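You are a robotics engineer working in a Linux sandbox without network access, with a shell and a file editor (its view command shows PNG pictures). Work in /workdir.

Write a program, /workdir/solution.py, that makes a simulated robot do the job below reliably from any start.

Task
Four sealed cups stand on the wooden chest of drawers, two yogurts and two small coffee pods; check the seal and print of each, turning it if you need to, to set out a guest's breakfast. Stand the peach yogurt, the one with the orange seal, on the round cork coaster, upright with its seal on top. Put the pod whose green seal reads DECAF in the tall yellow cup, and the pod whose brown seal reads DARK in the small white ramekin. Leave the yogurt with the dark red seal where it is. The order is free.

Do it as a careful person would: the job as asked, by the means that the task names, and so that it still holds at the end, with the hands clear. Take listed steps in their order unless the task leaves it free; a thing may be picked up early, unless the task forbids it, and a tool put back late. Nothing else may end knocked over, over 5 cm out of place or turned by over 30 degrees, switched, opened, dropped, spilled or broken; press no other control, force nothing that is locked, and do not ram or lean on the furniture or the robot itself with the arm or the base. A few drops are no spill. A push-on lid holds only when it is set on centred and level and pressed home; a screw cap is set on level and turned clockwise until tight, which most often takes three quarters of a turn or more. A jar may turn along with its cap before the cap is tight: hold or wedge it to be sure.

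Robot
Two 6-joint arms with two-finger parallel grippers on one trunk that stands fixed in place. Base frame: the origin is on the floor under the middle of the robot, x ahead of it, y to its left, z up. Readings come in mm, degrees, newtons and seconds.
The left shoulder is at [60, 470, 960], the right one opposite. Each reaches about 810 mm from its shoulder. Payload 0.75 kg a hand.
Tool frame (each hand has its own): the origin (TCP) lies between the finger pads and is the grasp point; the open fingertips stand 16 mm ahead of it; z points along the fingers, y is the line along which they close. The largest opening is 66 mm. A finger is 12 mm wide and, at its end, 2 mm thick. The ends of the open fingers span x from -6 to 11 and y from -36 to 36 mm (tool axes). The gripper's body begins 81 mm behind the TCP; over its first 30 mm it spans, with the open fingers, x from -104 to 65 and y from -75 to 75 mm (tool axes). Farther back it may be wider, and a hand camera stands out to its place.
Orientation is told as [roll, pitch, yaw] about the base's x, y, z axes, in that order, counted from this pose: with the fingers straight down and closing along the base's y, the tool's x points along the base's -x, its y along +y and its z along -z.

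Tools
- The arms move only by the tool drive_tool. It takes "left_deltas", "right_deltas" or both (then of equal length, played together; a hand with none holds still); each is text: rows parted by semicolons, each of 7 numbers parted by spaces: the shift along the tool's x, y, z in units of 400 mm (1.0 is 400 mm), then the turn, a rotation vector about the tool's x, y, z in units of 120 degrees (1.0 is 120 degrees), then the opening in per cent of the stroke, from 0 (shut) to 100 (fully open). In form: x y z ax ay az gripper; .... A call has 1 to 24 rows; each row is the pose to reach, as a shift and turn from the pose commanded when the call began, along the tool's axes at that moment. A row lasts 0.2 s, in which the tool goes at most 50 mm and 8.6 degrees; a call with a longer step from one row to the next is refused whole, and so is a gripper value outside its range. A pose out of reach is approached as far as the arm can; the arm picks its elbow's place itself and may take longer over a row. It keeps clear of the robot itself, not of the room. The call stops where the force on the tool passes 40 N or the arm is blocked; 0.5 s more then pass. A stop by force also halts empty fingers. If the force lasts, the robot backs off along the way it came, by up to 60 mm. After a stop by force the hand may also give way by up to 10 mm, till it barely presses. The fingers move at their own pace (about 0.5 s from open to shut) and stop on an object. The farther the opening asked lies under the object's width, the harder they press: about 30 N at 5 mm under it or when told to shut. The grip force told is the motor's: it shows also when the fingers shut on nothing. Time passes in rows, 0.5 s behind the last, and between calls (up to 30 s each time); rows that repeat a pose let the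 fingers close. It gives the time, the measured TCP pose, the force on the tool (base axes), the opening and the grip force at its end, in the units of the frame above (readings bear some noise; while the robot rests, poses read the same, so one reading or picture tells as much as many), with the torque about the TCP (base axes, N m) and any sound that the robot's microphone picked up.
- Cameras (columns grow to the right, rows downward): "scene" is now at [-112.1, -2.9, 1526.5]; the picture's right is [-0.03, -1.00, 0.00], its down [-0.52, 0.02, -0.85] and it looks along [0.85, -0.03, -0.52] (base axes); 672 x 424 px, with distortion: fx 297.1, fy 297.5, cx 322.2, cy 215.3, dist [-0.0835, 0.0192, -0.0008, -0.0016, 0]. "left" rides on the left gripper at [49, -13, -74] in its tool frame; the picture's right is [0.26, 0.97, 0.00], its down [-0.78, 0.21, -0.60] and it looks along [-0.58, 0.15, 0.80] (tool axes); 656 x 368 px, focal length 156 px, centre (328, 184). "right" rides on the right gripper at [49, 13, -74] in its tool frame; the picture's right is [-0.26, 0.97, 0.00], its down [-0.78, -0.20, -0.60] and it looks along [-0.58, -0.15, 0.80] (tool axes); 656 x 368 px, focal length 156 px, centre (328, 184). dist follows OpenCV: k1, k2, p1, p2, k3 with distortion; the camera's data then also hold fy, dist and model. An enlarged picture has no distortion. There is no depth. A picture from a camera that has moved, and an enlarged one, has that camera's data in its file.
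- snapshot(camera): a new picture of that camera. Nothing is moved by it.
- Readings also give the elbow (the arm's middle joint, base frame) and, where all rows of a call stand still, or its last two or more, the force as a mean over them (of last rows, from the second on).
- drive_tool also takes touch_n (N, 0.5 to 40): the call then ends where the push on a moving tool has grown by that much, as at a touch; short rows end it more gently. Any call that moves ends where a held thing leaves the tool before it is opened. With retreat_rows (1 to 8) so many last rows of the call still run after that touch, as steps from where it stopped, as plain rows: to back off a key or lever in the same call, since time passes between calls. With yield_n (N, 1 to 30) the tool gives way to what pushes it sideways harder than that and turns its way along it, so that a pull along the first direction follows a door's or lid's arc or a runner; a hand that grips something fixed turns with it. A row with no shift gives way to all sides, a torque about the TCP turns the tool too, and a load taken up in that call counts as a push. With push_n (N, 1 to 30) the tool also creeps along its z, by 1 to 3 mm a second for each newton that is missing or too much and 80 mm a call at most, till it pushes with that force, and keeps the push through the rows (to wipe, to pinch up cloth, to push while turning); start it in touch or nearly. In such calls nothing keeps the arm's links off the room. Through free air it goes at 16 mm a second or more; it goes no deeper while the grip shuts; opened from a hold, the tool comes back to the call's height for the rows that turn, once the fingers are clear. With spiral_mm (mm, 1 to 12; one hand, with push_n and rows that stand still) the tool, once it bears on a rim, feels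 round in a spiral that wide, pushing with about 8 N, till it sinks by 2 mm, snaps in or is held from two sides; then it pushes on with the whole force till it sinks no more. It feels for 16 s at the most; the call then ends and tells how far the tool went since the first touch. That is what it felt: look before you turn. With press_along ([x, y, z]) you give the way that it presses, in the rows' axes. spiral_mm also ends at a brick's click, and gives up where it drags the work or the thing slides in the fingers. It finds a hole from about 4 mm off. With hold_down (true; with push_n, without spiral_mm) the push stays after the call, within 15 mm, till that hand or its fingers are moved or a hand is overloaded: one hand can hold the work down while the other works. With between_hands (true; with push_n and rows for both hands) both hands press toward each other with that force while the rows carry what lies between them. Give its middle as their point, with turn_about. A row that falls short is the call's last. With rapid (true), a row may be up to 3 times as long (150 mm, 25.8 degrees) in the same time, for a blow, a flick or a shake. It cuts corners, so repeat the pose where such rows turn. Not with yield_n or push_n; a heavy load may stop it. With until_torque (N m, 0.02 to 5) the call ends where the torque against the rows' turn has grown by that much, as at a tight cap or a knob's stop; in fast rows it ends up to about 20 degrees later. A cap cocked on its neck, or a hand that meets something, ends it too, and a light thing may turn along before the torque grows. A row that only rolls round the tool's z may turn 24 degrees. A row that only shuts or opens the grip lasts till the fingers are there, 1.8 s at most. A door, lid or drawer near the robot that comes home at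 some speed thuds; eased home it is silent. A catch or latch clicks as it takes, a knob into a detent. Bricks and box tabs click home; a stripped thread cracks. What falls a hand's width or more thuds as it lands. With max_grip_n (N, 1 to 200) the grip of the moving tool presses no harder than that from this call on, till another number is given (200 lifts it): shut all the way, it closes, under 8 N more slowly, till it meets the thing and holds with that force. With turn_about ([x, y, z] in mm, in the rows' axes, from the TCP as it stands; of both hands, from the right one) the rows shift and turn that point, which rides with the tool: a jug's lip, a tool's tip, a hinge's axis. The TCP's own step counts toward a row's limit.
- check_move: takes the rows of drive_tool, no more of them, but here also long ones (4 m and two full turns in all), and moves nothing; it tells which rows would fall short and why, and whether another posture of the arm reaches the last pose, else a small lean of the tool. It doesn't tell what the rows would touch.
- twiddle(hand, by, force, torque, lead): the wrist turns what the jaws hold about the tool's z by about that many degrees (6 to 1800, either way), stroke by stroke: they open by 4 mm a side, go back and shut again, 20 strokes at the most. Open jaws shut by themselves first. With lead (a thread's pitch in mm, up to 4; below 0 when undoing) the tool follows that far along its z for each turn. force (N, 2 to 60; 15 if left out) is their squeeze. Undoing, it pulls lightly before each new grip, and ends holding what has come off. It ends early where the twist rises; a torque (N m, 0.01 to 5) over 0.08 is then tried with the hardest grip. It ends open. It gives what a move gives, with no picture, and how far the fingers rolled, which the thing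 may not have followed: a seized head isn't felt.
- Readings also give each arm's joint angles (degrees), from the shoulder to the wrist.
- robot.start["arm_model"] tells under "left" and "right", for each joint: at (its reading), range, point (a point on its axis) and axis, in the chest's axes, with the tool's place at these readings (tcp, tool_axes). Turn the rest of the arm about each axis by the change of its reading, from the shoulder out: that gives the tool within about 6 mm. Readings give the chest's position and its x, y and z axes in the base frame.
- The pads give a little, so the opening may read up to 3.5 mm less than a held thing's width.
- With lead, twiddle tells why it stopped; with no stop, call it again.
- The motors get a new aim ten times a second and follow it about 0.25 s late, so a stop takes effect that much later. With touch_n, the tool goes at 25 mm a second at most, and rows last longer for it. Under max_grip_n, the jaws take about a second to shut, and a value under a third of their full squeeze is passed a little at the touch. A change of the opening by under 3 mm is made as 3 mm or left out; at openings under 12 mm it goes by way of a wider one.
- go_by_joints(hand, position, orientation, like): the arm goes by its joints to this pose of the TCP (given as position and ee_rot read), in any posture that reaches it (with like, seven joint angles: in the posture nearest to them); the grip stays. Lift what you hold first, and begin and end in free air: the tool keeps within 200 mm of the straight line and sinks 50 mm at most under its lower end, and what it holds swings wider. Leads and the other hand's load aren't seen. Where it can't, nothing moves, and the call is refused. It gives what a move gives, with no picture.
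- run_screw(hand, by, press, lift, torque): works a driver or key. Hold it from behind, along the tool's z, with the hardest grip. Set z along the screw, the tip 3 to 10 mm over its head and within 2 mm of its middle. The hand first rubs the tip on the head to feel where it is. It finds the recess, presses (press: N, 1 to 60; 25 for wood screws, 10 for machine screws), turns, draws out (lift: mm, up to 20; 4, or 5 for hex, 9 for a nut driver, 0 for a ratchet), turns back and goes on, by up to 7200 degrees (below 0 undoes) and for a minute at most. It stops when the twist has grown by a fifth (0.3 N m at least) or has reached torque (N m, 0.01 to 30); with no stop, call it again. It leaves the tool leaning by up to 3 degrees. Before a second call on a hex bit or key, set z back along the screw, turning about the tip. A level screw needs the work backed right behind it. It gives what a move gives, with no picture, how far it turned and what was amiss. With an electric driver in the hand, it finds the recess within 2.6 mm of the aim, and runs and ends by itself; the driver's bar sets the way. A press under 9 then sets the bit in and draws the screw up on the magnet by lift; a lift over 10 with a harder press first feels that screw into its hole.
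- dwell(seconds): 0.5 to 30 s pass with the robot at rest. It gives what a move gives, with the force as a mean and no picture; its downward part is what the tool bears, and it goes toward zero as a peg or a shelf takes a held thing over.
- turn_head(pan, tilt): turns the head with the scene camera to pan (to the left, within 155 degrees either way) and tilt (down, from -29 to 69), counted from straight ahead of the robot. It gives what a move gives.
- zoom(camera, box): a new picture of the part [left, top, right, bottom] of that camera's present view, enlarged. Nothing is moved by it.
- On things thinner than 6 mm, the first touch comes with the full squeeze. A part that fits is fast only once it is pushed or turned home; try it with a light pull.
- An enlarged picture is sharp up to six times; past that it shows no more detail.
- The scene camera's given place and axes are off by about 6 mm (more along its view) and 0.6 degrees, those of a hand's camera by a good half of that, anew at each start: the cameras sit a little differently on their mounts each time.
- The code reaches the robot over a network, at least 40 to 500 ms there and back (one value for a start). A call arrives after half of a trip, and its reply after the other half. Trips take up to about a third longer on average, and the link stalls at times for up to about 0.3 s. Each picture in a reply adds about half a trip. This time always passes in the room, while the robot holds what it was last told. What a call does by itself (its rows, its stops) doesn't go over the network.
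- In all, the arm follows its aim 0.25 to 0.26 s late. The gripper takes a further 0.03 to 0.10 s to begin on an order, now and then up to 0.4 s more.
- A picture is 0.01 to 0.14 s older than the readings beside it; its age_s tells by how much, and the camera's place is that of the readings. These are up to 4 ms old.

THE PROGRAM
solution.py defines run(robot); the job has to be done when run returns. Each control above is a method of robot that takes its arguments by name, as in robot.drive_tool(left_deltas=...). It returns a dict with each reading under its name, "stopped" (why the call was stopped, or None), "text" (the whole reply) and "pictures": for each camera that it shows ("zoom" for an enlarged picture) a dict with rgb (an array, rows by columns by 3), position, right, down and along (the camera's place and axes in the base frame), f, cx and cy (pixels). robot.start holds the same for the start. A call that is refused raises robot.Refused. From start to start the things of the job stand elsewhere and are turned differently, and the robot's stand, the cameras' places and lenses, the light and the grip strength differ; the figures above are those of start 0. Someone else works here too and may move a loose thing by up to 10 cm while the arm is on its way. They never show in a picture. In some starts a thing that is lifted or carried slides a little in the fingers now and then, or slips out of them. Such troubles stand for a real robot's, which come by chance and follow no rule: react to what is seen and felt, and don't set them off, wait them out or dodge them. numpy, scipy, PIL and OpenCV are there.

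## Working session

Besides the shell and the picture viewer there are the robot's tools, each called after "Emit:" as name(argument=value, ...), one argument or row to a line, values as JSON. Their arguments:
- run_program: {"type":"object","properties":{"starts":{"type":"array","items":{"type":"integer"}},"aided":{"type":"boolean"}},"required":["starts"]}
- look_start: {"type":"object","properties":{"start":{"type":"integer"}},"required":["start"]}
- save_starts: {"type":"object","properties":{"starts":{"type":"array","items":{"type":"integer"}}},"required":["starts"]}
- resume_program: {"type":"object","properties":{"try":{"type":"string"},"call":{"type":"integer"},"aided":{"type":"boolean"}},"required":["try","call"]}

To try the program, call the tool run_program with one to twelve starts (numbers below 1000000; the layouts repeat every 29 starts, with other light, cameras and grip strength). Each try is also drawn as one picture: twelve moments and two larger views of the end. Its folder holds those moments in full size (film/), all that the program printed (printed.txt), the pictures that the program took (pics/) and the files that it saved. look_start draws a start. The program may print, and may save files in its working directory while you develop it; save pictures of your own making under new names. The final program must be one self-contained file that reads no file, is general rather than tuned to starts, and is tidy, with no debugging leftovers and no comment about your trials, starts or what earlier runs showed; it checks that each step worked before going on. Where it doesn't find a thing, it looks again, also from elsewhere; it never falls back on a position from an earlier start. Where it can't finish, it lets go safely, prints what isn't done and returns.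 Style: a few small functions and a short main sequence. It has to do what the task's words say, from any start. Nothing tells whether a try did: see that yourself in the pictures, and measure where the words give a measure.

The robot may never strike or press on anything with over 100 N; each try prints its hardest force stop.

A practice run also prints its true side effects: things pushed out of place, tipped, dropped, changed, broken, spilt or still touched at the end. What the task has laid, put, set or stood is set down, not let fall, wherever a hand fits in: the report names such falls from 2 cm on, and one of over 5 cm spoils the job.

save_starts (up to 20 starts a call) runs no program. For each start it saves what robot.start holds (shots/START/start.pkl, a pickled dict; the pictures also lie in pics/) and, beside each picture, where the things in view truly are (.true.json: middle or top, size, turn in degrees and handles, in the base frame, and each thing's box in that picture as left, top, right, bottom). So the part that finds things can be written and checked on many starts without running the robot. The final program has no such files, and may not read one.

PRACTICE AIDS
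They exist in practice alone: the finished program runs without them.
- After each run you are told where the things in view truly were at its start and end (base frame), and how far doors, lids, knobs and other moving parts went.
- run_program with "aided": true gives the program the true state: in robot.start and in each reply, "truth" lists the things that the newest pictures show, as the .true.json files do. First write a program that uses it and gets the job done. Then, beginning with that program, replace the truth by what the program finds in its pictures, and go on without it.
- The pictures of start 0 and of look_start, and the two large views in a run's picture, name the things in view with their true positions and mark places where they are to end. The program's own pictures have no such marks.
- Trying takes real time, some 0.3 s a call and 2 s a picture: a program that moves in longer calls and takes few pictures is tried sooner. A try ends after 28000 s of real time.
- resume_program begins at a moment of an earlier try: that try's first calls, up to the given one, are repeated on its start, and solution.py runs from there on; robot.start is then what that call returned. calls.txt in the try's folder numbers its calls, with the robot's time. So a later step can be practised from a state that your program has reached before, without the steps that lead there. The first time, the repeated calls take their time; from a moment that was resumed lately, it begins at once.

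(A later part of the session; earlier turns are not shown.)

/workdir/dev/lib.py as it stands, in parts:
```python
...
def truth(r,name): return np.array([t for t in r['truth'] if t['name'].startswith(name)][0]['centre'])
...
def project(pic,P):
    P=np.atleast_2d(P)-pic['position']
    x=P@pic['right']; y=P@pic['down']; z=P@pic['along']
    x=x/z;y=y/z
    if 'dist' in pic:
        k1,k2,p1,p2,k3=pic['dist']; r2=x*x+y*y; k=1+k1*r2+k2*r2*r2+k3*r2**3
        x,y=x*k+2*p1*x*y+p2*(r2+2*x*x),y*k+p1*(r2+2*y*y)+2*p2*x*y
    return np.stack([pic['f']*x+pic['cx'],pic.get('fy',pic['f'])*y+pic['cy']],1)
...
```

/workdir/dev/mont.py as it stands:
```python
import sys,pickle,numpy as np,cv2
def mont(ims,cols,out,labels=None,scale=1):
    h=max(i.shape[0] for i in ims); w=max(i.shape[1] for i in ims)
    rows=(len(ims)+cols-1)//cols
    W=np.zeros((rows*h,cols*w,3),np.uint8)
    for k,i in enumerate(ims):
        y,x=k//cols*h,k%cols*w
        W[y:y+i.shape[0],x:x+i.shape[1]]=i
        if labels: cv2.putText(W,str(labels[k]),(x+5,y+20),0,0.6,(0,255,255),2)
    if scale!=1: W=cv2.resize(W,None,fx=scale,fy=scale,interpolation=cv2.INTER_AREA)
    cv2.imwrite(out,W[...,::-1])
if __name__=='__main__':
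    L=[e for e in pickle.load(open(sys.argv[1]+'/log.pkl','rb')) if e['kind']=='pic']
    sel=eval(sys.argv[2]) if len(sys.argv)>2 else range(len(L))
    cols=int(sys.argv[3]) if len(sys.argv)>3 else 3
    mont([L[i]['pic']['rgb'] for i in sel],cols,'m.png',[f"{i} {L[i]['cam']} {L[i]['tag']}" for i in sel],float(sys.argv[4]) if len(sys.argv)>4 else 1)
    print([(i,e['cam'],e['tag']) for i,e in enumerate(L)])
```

View /workdir/m.png

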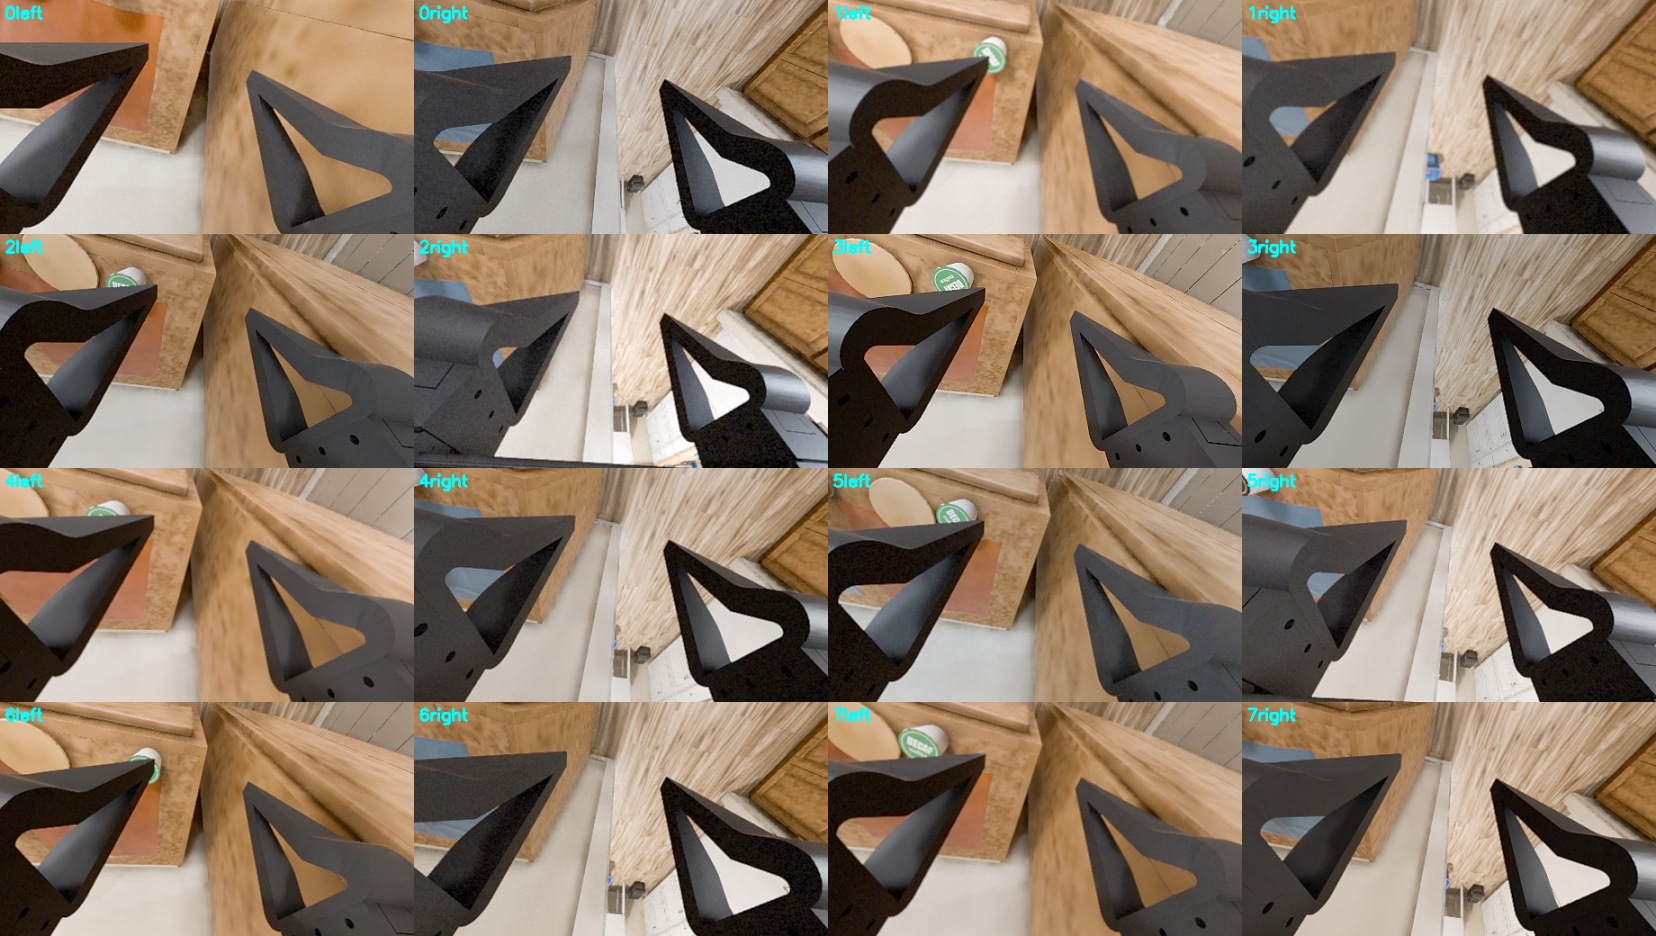

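```bash
cd /workdir; cat > dev/a4.py <<'E'
import sys,os; sys.path.insert(0,'dev')
from lib import *
from mont import mont
from scipy.optimize import least_squares
from scipy.ndimage import map_coordinates
C=np.array([49,-13,-74.]); M=np.array([[.2558,.9667,0],[-.776,.2053,-.5965],[-.5767,.1526,.8026]])
D=[]
def add(rgb,h,gap,k):
    if h=='right': rgb=rgb[:,::-1]
    D.append((cv2.GaussianBlur(np.log(rgb.max(2).astype(np.float32)+15),(0,0),.8),gap,k,rgb))
k=0
for s in sorted(int(x) for x in os.listdir('shots')):
    st=pickle.load(open(f'shots/{s}/start.pkl','rb'))
    for h in ('left','right'): add(st['pictures'][h]['rgb'],h,st[h+'_finger_gap'],k); k+=1
L=[e for e in pickle.load(open('runs/005_start0/log.pkl','rb')) if e['kind']=='pic']
for i in (11,13,13,13,25): add(L[i]['pic']['rgb'],'left',L[i]['r']['left_finger_gap'],0)
N=k
g=np.array([18,13,-20, 9,2,16, 9,0,16, -2,0,16,  -2,0,16, -15,5.5,-40.])
def model(g,gap):
    V=g.reshape(3,2,3); P=[];T=[]
    for s in (-1,1):
        for (a,b),n,f in zip(V,(20,5,24),((0,.93),(.2,.8),(.06,1))):
            p=a+np.linspace(*f,n)[:,None]*(b-a); p[:,1]=(p[:,1]+gap/2)*s; P.append(p); T.append(np.tile((b-a)*[1,s,1]*-s/np.linalg.norm(b-a),(n,1)))
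    return np.vstack(P),np.vstack(T)
def proj(P,t):
    q=(P-C-t)@M.T; return q[...,:2]/q[...,2:]*155.7+[328,184]
def normals(P,T,t):
    d=proj(P+T,t)-proj(P,t); n=d[:,::-1]*[1,-1]; return n/np.linalg.norm(n,axis=1)[:,None]
def samp(im,q): return map_coordinates(im,[q[...,1]-.5,q[...,0]-.5],order=1,mode='nearest')
t=np.zeros((N,3))
grid=np.stack(np.meshgrid(*[np.arange(-12,12.1,1.5)]*3),-1).reshape(-1,3)
for rep in range(3):
  for im,gap,k,_ in D[:N]:
    P,T=model(g,gap); n=normals(P,T,0); uv=proj(P[None],grid[:,None]); w=(4,3,2)[rep]
    sc=np.clip(samp(im,uv+w*n)-samp(im,uv-w*n),-.5,.5).mean(1)-(grid**2).sum(1)*1e-4; t[k]=grid[sc.argmax()]
  for rng in (6,4,3,2):
    obs=[]
    for im,gap,k,_ in D:
        P,T=model(g,gap); n=normals(P,T,t[k]); uv=proj(P,t[k]); s=np.arange(-rng,rng+.01,.1); q=uv[:,None]+s[:,None]*n[:,None]
        e=np.sqrt(np.exp(samp(im,q+.7*n[:,None])))-np.sqrt(np.exp(samp(im,q-.7*n[:,None]))); obs.append((uv+n*s[e.argmax(1)][:,None],n,e.max(1)>.4))
    g0=g.copy()
    def res(x):
        g=x[:18]; t=x[18:].reshape(-1,3); o=[(g-g0)*.05,(g[[2,5,11,14,17]]-[-20,16,16,16,-40])*10,(g[[8]]-16)*10,t.ravel()*.05,t.mean(0)*1,(g[[7,10]])*1]
        for (im,gap,k,_),(q,n,ok) in zip(D,obs): o.append(((proj(model(g,gap)[0],t[k])-q)*n).sum(1)[ok])
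        return np.concatenate(o)
    r=least_squares(res,np.r_[g,t.ravel()],loss='soft_l1',f_scale=.5,max_nfev=8); g=r.x[:18]; t=r.x[18:].reshape(-1,3)
  print(np.round(g.reshape(3,6),1),np.median(abs(r.fun)),t.mean(0),t.std(0),t[0],abs(t).max(0))
ims=[]
for im,gap,k,rgb in D[:7]+D[-2:]:
    o=cv2.resize((255*(rgb/255.)**.6).astype(np.uint8),None,fx=2,fy=2)
    for u in proj(model(g,gap)[0],t[k]): cv2.circle(o,(int(2*u[0]),int(2*u[1])),1,(0,255,255),-1)
    ims.append(o[200:560,320:960].copy())
mont(ims,3,'m.png',scale=.9)
E
time python3 dev/a4.py
```

```text
Still running in the background as job /tmp/bash_jobs.1000/bef6f0a5b811 (pid 1517).
```

View /workdir/m.png

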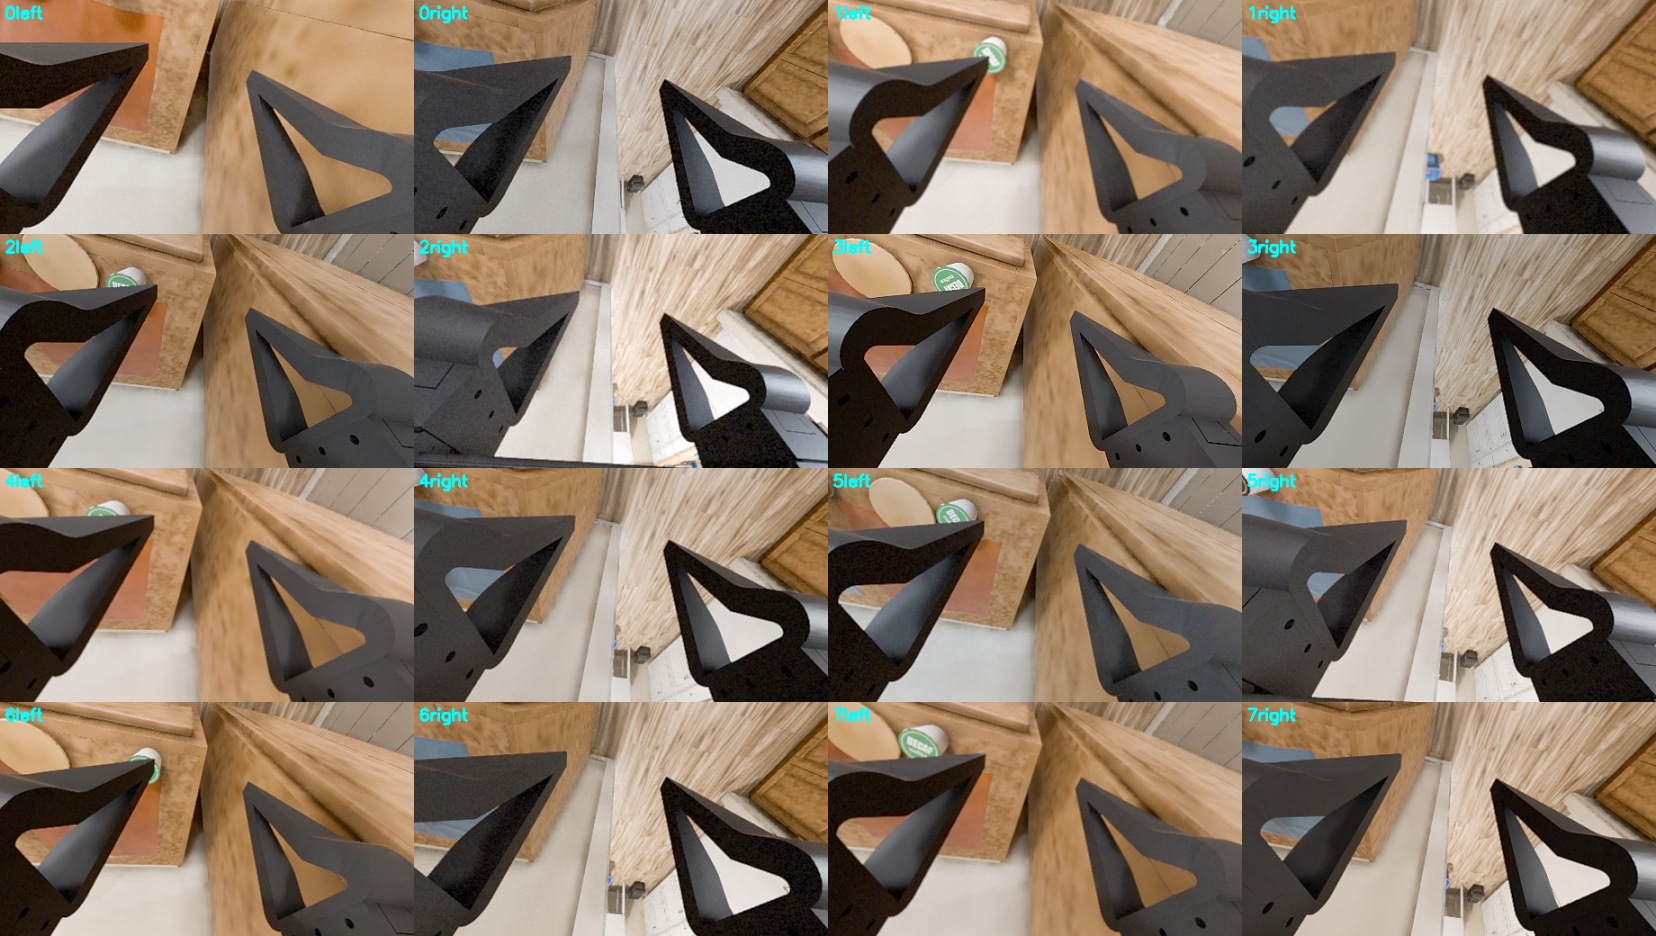

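```bash
cd /workdir; kill -- -$(cat /tmp/bash_jobs.1000/bef6f0a5b811/pid); cat /tmp/bash_jobs.1000/bef6f0a5b811/stdout; python3 - <<'E'
s=open('dev/a4.py').read()
a=s.index("    def res(x):"); b=s.index("  print(np.round(g.reshape")
s=s[:a]+'''    for it in range(2):
        H=np.zeros((18+3*N,)*2); bb=np.zeros(18+3*N); allr=[]
        for (im,gap,k,_),(q,n,ok) in zip(D,obs):
            gp=round(gap*2)/2
            f=lambda P,tt:((proj(P,tt)-q)*n).sum(-1)
            P=model(g,gap)[0]; r0=f(P,t[k])
            if it==0 and k==0 or True: pass
            J=np.r_[(f(P+dP*.01,t[k])-r0)/.01,[(f(P,t[k]+e*.01)-r0)/.01 for e in np.eye(3)]].T
            w=ok/(1+(r0/.6)**2); idx=np.r_[np.arange(18),18+3*k+np.arange(3)]
            H[np.ix_(idx,idx)]+=J.T@(J*w[:,None]); bb[idx]+=J.T@(w*r0); allr.append(r0[ok])
        x=np.r_[g,t.ravel()]
        for i,v in zip((2,5,8,11,14,17,7,10),(-20,16,16,16,16,-40,0,0)): H[i,i]+=1e3; bb[i]+=1e3*(x[i]-v)
        H[:18,:18]+=np.eye(18)*.05
        H[18:,18:]+=np.eye(3*N)*.003; bb[18:]+=.003*x[18:]
        A=np.tile(np.eye(3),N)/N; H[18:,18:]+=A.T@A*.1; bb[18:]+=.1*A.T@t.mean(0)
        x-=np.linalg.solve(H,bb); g=x[:18]; t=x[18:].reshape(-1,3)
'''+s[b:].replace("np.median(abs(r.fun))","np.median(abs(np.concatenate(allr)))")
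s=s.replace("t=np.zeros((N,3))","t=np.zeros((N,3)); dP=np.array([model(g+e,66)[0]-model(g,66)[0] for e in np.eye(18)])")
open('dev/a4.py','w').write(s)
E
time OMP_NUM_THREADS=1 python3 dev/a4.py
```

```text
[[ 15.5  17.9 -20.    8.    2.9  16. ]
 [  1.5  -0.   16.    4.2  -0.   16. ]
 [  0.   -0.   16.  -20.1   5.5 -40. ]] 0.16354691839505672 [-0.12314658  0.50285834 -1.93683847] [2.82511398 2.16965614 3.34338418] [-6.71394503  5.25340554  3.98773626] [6.71394503 6.03827859 9.16305272]
[[ 14.6  15.4 -20.    6.9   0.7  16. ]
 [  1.5  -0.   16.    4.1  -0.   16. ]
 [  2.5  -0.6  16.  -17.6   4.7 -40. ]] 0.19480824093290977 [-0.02124073  0.66966815 -7.15582978] [2.783701   2.11073125 3.02159037] [-6.53638394  5.26400907 -1.77376856] [ 6.53638394  6.09917961 14.55920679]
[[ 14.7  15.9 -20.    6.9   1.6  16. ]
 [  1.3  -0.   16.    3.8  -0.   16. ]
 [  2.   -0.5  16.  -18.2   4.9 -40. ]] 0.19219066547359215 [-4.84184609e-04  5.01654919e-01 -6.51118856e+00] [2.81861298 2.23223582 3.22735495] [-6.62834248  5.26577024 -0.72458414] [ 6.62834248  6.10721588 13.89175869]
real	0m40.430s
user	0m37.371s
sys	0m2.469s
```

View /workdir/m.png

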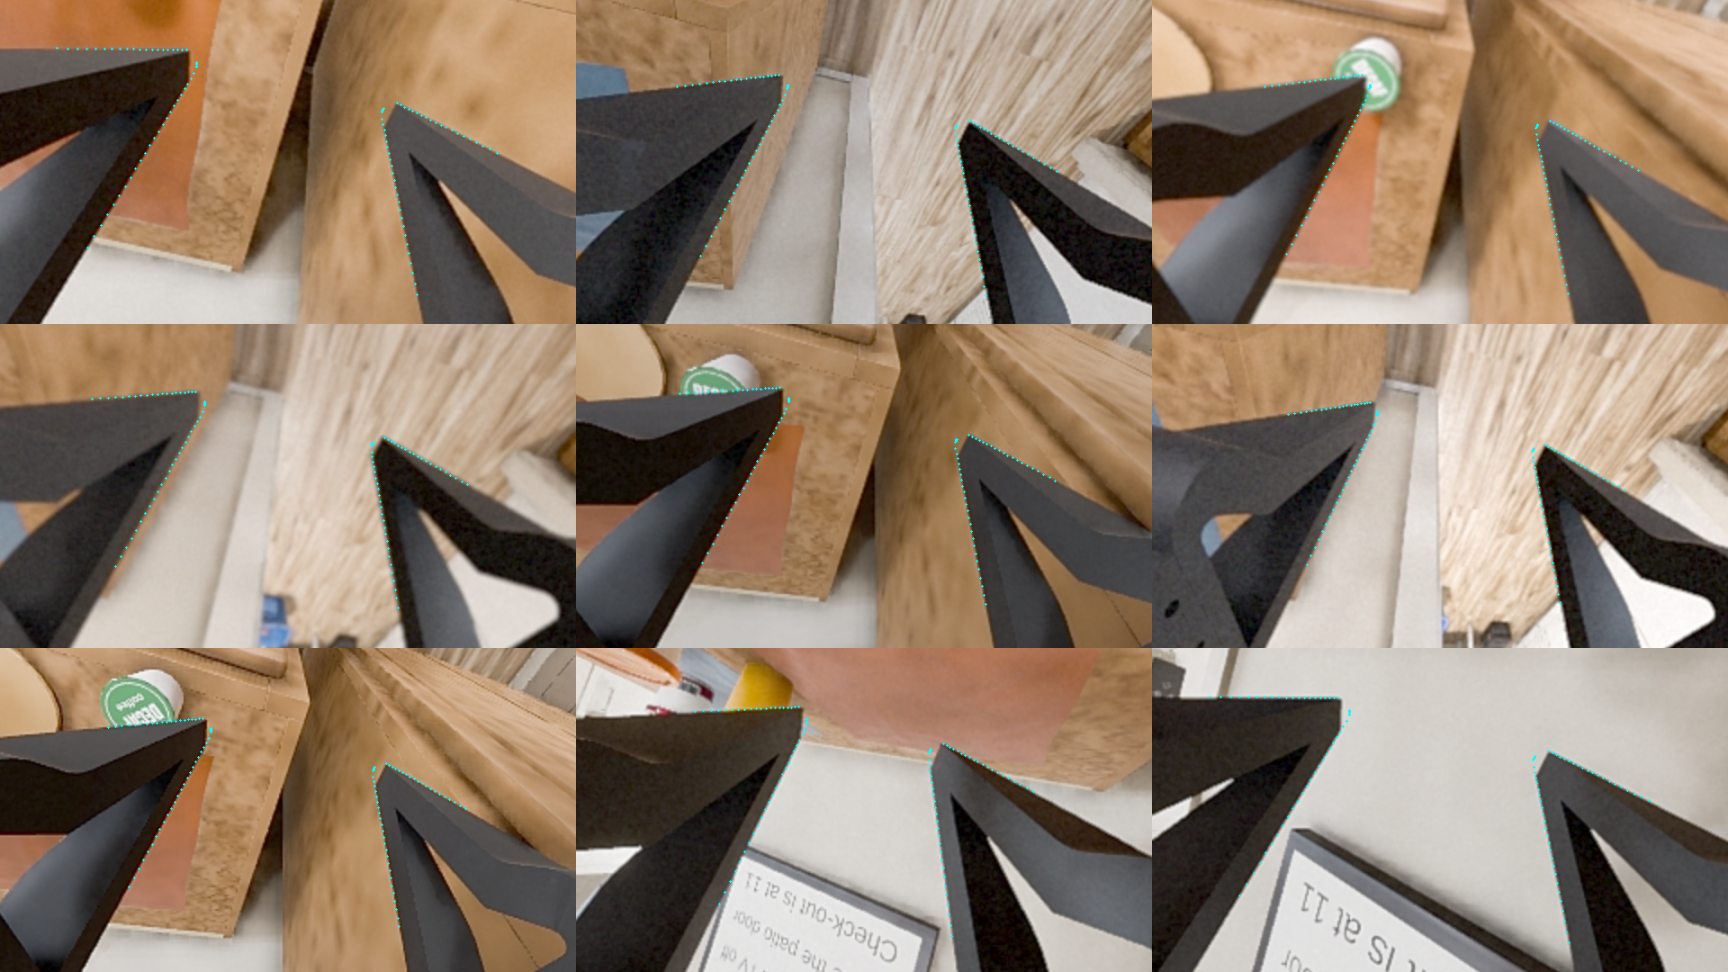

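```bash
cd /workdir; python3 - <<'E'
s=open('dev/a4.py').read()
s=s.replace("g=np.array([18,13,-20, 9,2,16, 9,0,16, -2,0,16,  -2,0,16, -15,5.5,-40.])","g=np.array([16,17,-20, 9,2,14, 9,1,14, -1,1,11,  -1,1,11, -19,5.5,-40.])")
s=s.replace("zip((2,5,8,11,14,17,7,10),(-20,16,16,16,16,-40,0,0)): H[i,i]+=1e3; bb[i]+=1e3*(x[i]-v)","""zip((2,17),(-20,-40)): H[i,i]+=1e3; bb[i]+=1e3*(x[i]-v)
        for i,j in ((3,6),(5,8),(9,12),(10,13),(11,14),(7,10)):
            a=np.zeros(len(x)); a[i]=1; a[j]=-1; H+=1e3*np.outer(a,a); bb+=1e3*a*(a@x)""")
s=s.replace("H[18:,18:]+=A.T@A*.1; bb[18:]+=.1*A.T@t.mean(0)","H[18:,18:]+=A.T@A*100; bb[18:]+=100*A.T@t.mean(0)").replace("(20,5,24),((0,.93),(.2,.8),(.06,1))","(20,8,24),((0,.9),(.25,.75),(.08,1))")
s=s.replace("for rep in range(3)","for rep in range(2)").replace("w=(4,3,2)","w=(4,2,2)")
open('dev/a4.py','w').write(s)
E
time OMP_NUM_THREADS=1 python3 dev/a4.py
```

```text
[[ 15.8  19.3 -20.    8.3   4.2  16.4]
 [  8.3   0.4  16.4  -1.1   0.4  16.6]
 [ -1.1   0.5  16.6 -21.5   6.  -40. ]] 0.19436913453376992 [ 3.76960628e-06  3.52958909e-01 -6.80929372e-06] [2.85175792 2.26089155 3.26670013] [-6.62228507  5.18159879  5.96705364] [6.62228507 6.04402037 9.39206407]
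[[ 15.8  19.4 -20.    8.3   4.2  16.5]
 [  8.3   0.5  16.5  -1.1   0.5  16.7]
 [ -1.1   0.5  16.7 -21.5   6.1 -40. ]] 0.1955474984527123 [-2.87874458e-06  3.48489465e-01 -6.82975079e-08] [2.85144132 2.26120056 3.26855856] [-6.61855142  5.17886336  5.97751077] [6.61855142 6.03294824 9.39842939]
real	0m30.703s
user	0m28.990s
sys	0m1.586s
```

View /workdir/m.png

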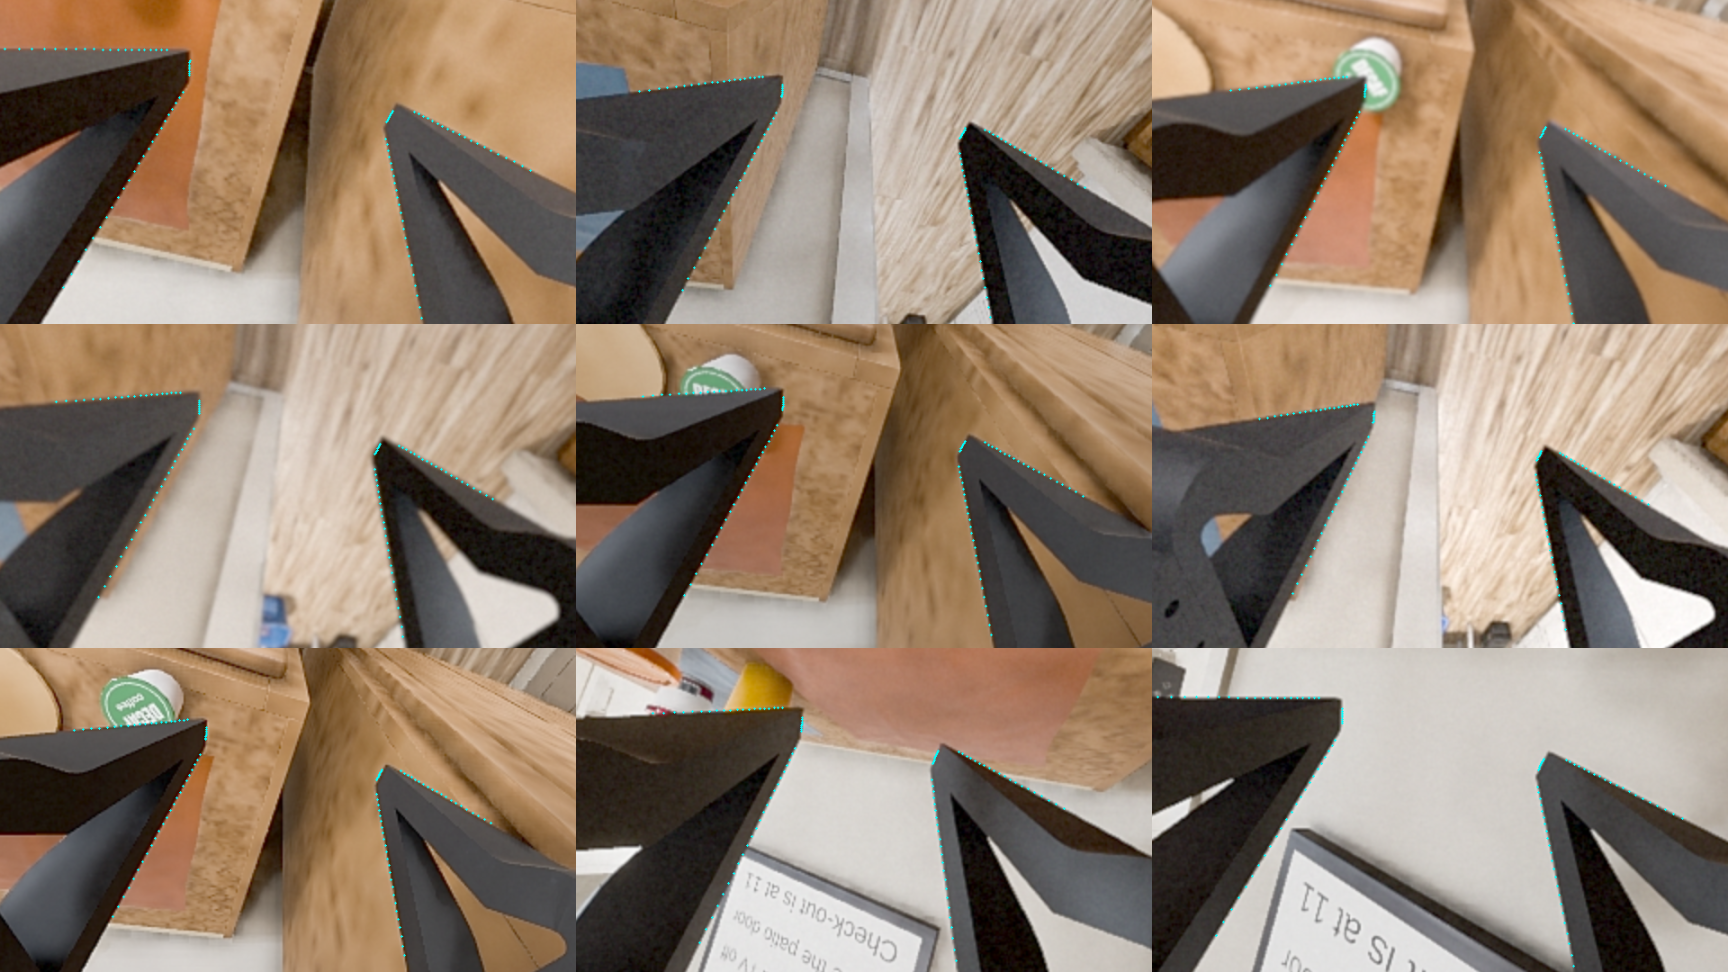

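```bash
cd /workdir; cat > dev/a5.py <<'E'
import sys,os,json; sys.path.insert(0,'dev')
from lib import *
import collections
S=collections.defaultdict(list)
for s in sorted(int(x) for x in os.listdir('shots')):
    st=pickle.load(open(f'shots/{s}/start.pkl','rb')); pic=st['pictures']['scene']
    T={'truth':json.load(open(f'shots/{s}/pics/000_scene.true.json'))['things']}
    def med(c,r):
        g=np.random.RandomState(0).uniform(-r,r,(60,3))*[1,1,0]; uv=project(pic,c+g).astype(int)
        return np.median(pic['rgb'][uv[:,1],uv[:,0]],0)
    for n,dz,r in (('peach',33,18),('decaf',21,12),('dark',21,12),('yellow',10,10),('ramekin',20,15),('cork',3,25),('cherry',33,18),('orange n',0,40)):
        try: S[n].append(med(truth(T,n)+[0,0,dz],r))
        except IndexError: pass
    S['wood'].append(med(truth(T,'cork')*[0,1,0]+[322,-50,1000],8)); S['blue'].append(med(truth(T,'blue')+[50,-80,0],20))
    S['p95'].append(np.percentile(pic['rgb'].reshape(-1,3),95,axis=0))
for n,v in S.items():
    v=np.array(v); hsv=cv2.cvtColor((v[None]/255).astype(np.float32),cv2.COLOR_RGB2HSV)[0]; hsv[:,0]=(hsv[:,0]+60)%360-60
    print(f'{n:9s}',np.median(v,0),'H',np.round(np.percentile(hsv[:,0],[0,10,50,90,100])),'S',np.round(np.percentile(hsv[:,1],[0,10,50,90,100]),2),'V',np.round(np.percentile(hsv[:,2],[0,50,100]),2))
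E
python3 dev/a5.py
```

```text
Traceback (most recent call last):
  File "/workdir/dev/a5.py", line 14, in <module>
    S['wood'].append(med(truth(T,'cork')*[0,1,0]+[322,-50,1000],8)); S['blue'].append(med(truth(T,'blue')+[50,-80,0],20))
                                                                                          ~~~~~^^^^^^^^^^
  File "/workdir/dev/lib.py", line 9, in truth
    def truth(r,name): return np.array([t for t in r['truth'] if t['name'].startswith(name)][0]['centre'])
                                       ~~~~~~~~~~~~~~~~~~~~~~~~~~~~~~~~~~~~~~~~~~~~~~~~~~~~~^^^
IndexError: list index out of range
```

```bash
cd /workdir; sed -i "s/S\['blue'\].append(med(truth(T,'blue')+\[50,-80,0\],20))/S['blue'].append(med(truth(T,'peach')*[0,1,0]+[580,-270,1000],20))/" dev/a5.py; python3 dev/a5.py
```

```text
peach     [145.25  70.     0.  ] H [26. 28. 29. 29. 30.] S [0.98 0.99 1.   1.   1.  ] V [0.39 0.57 0.72]
decaf     [ 74.75 105.5   77.25] H [  0.  57. 122. 132. 135.] S [0.01 0.21 0.29 0.39 0.75] V [0.28 0.41 0.69]
dark      [74.25 58.5  54.  ] H [-30.   0.  17.  21. 210.] S [0.05 0.15 0.29 0.4  0.53] V [0.17 0.3  0.64]
yellow    [155.5   95.75   0.  ] H [15. 33. 37. 39. 40.] S [0.96 0.99 1.   1.   1.  ] V [0.09 0.61 0.75]
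ramekin   [129.25 122.5  114.5 ] H [-60.  21.  33.  36.  68.] S [0.01 0.03 0.09 0.16 0.23] V [0.39 0.51 0.7 ]
cork      [127.  83.  40.] H [26. 29. 30. 31. 32.] S [0.63 0.66 0.7  0.73 0.74] V [0.42 0.5  0.64]
cherry    [69.25  0.    9.  ] H [-12. -10.  -8.  -6. 215.] S [0.31 0.92 1.   1.   1.  ] V [0.23 0.27 0.36]
orange n  [73.5 31.5 12. ] H [16. 17. 18. 19. 21.] S [0.7  0.75 0.84 0.86 0.89] V [0.24 0.29 0.41]
wood      [92.5  56.25 26.  ] H [23. 26. 27. 28. 29.] S [0.67 0.68 0.71 0.74 0.82] V [0.22 0.36 0.52]
blue      [52.5 67.  80.5] H [ -9. 207. 209. 212. 220.] S [0.19 0.31 0.37 0.41 0.91] V [0.27 0.32 0.38]
p95       [187. 181. 176.] H [  0.  15.  28. 240. 280.] S [0.01 0.02 0.06 0.17 0.22] V [0.67 0.74 0.87]
```

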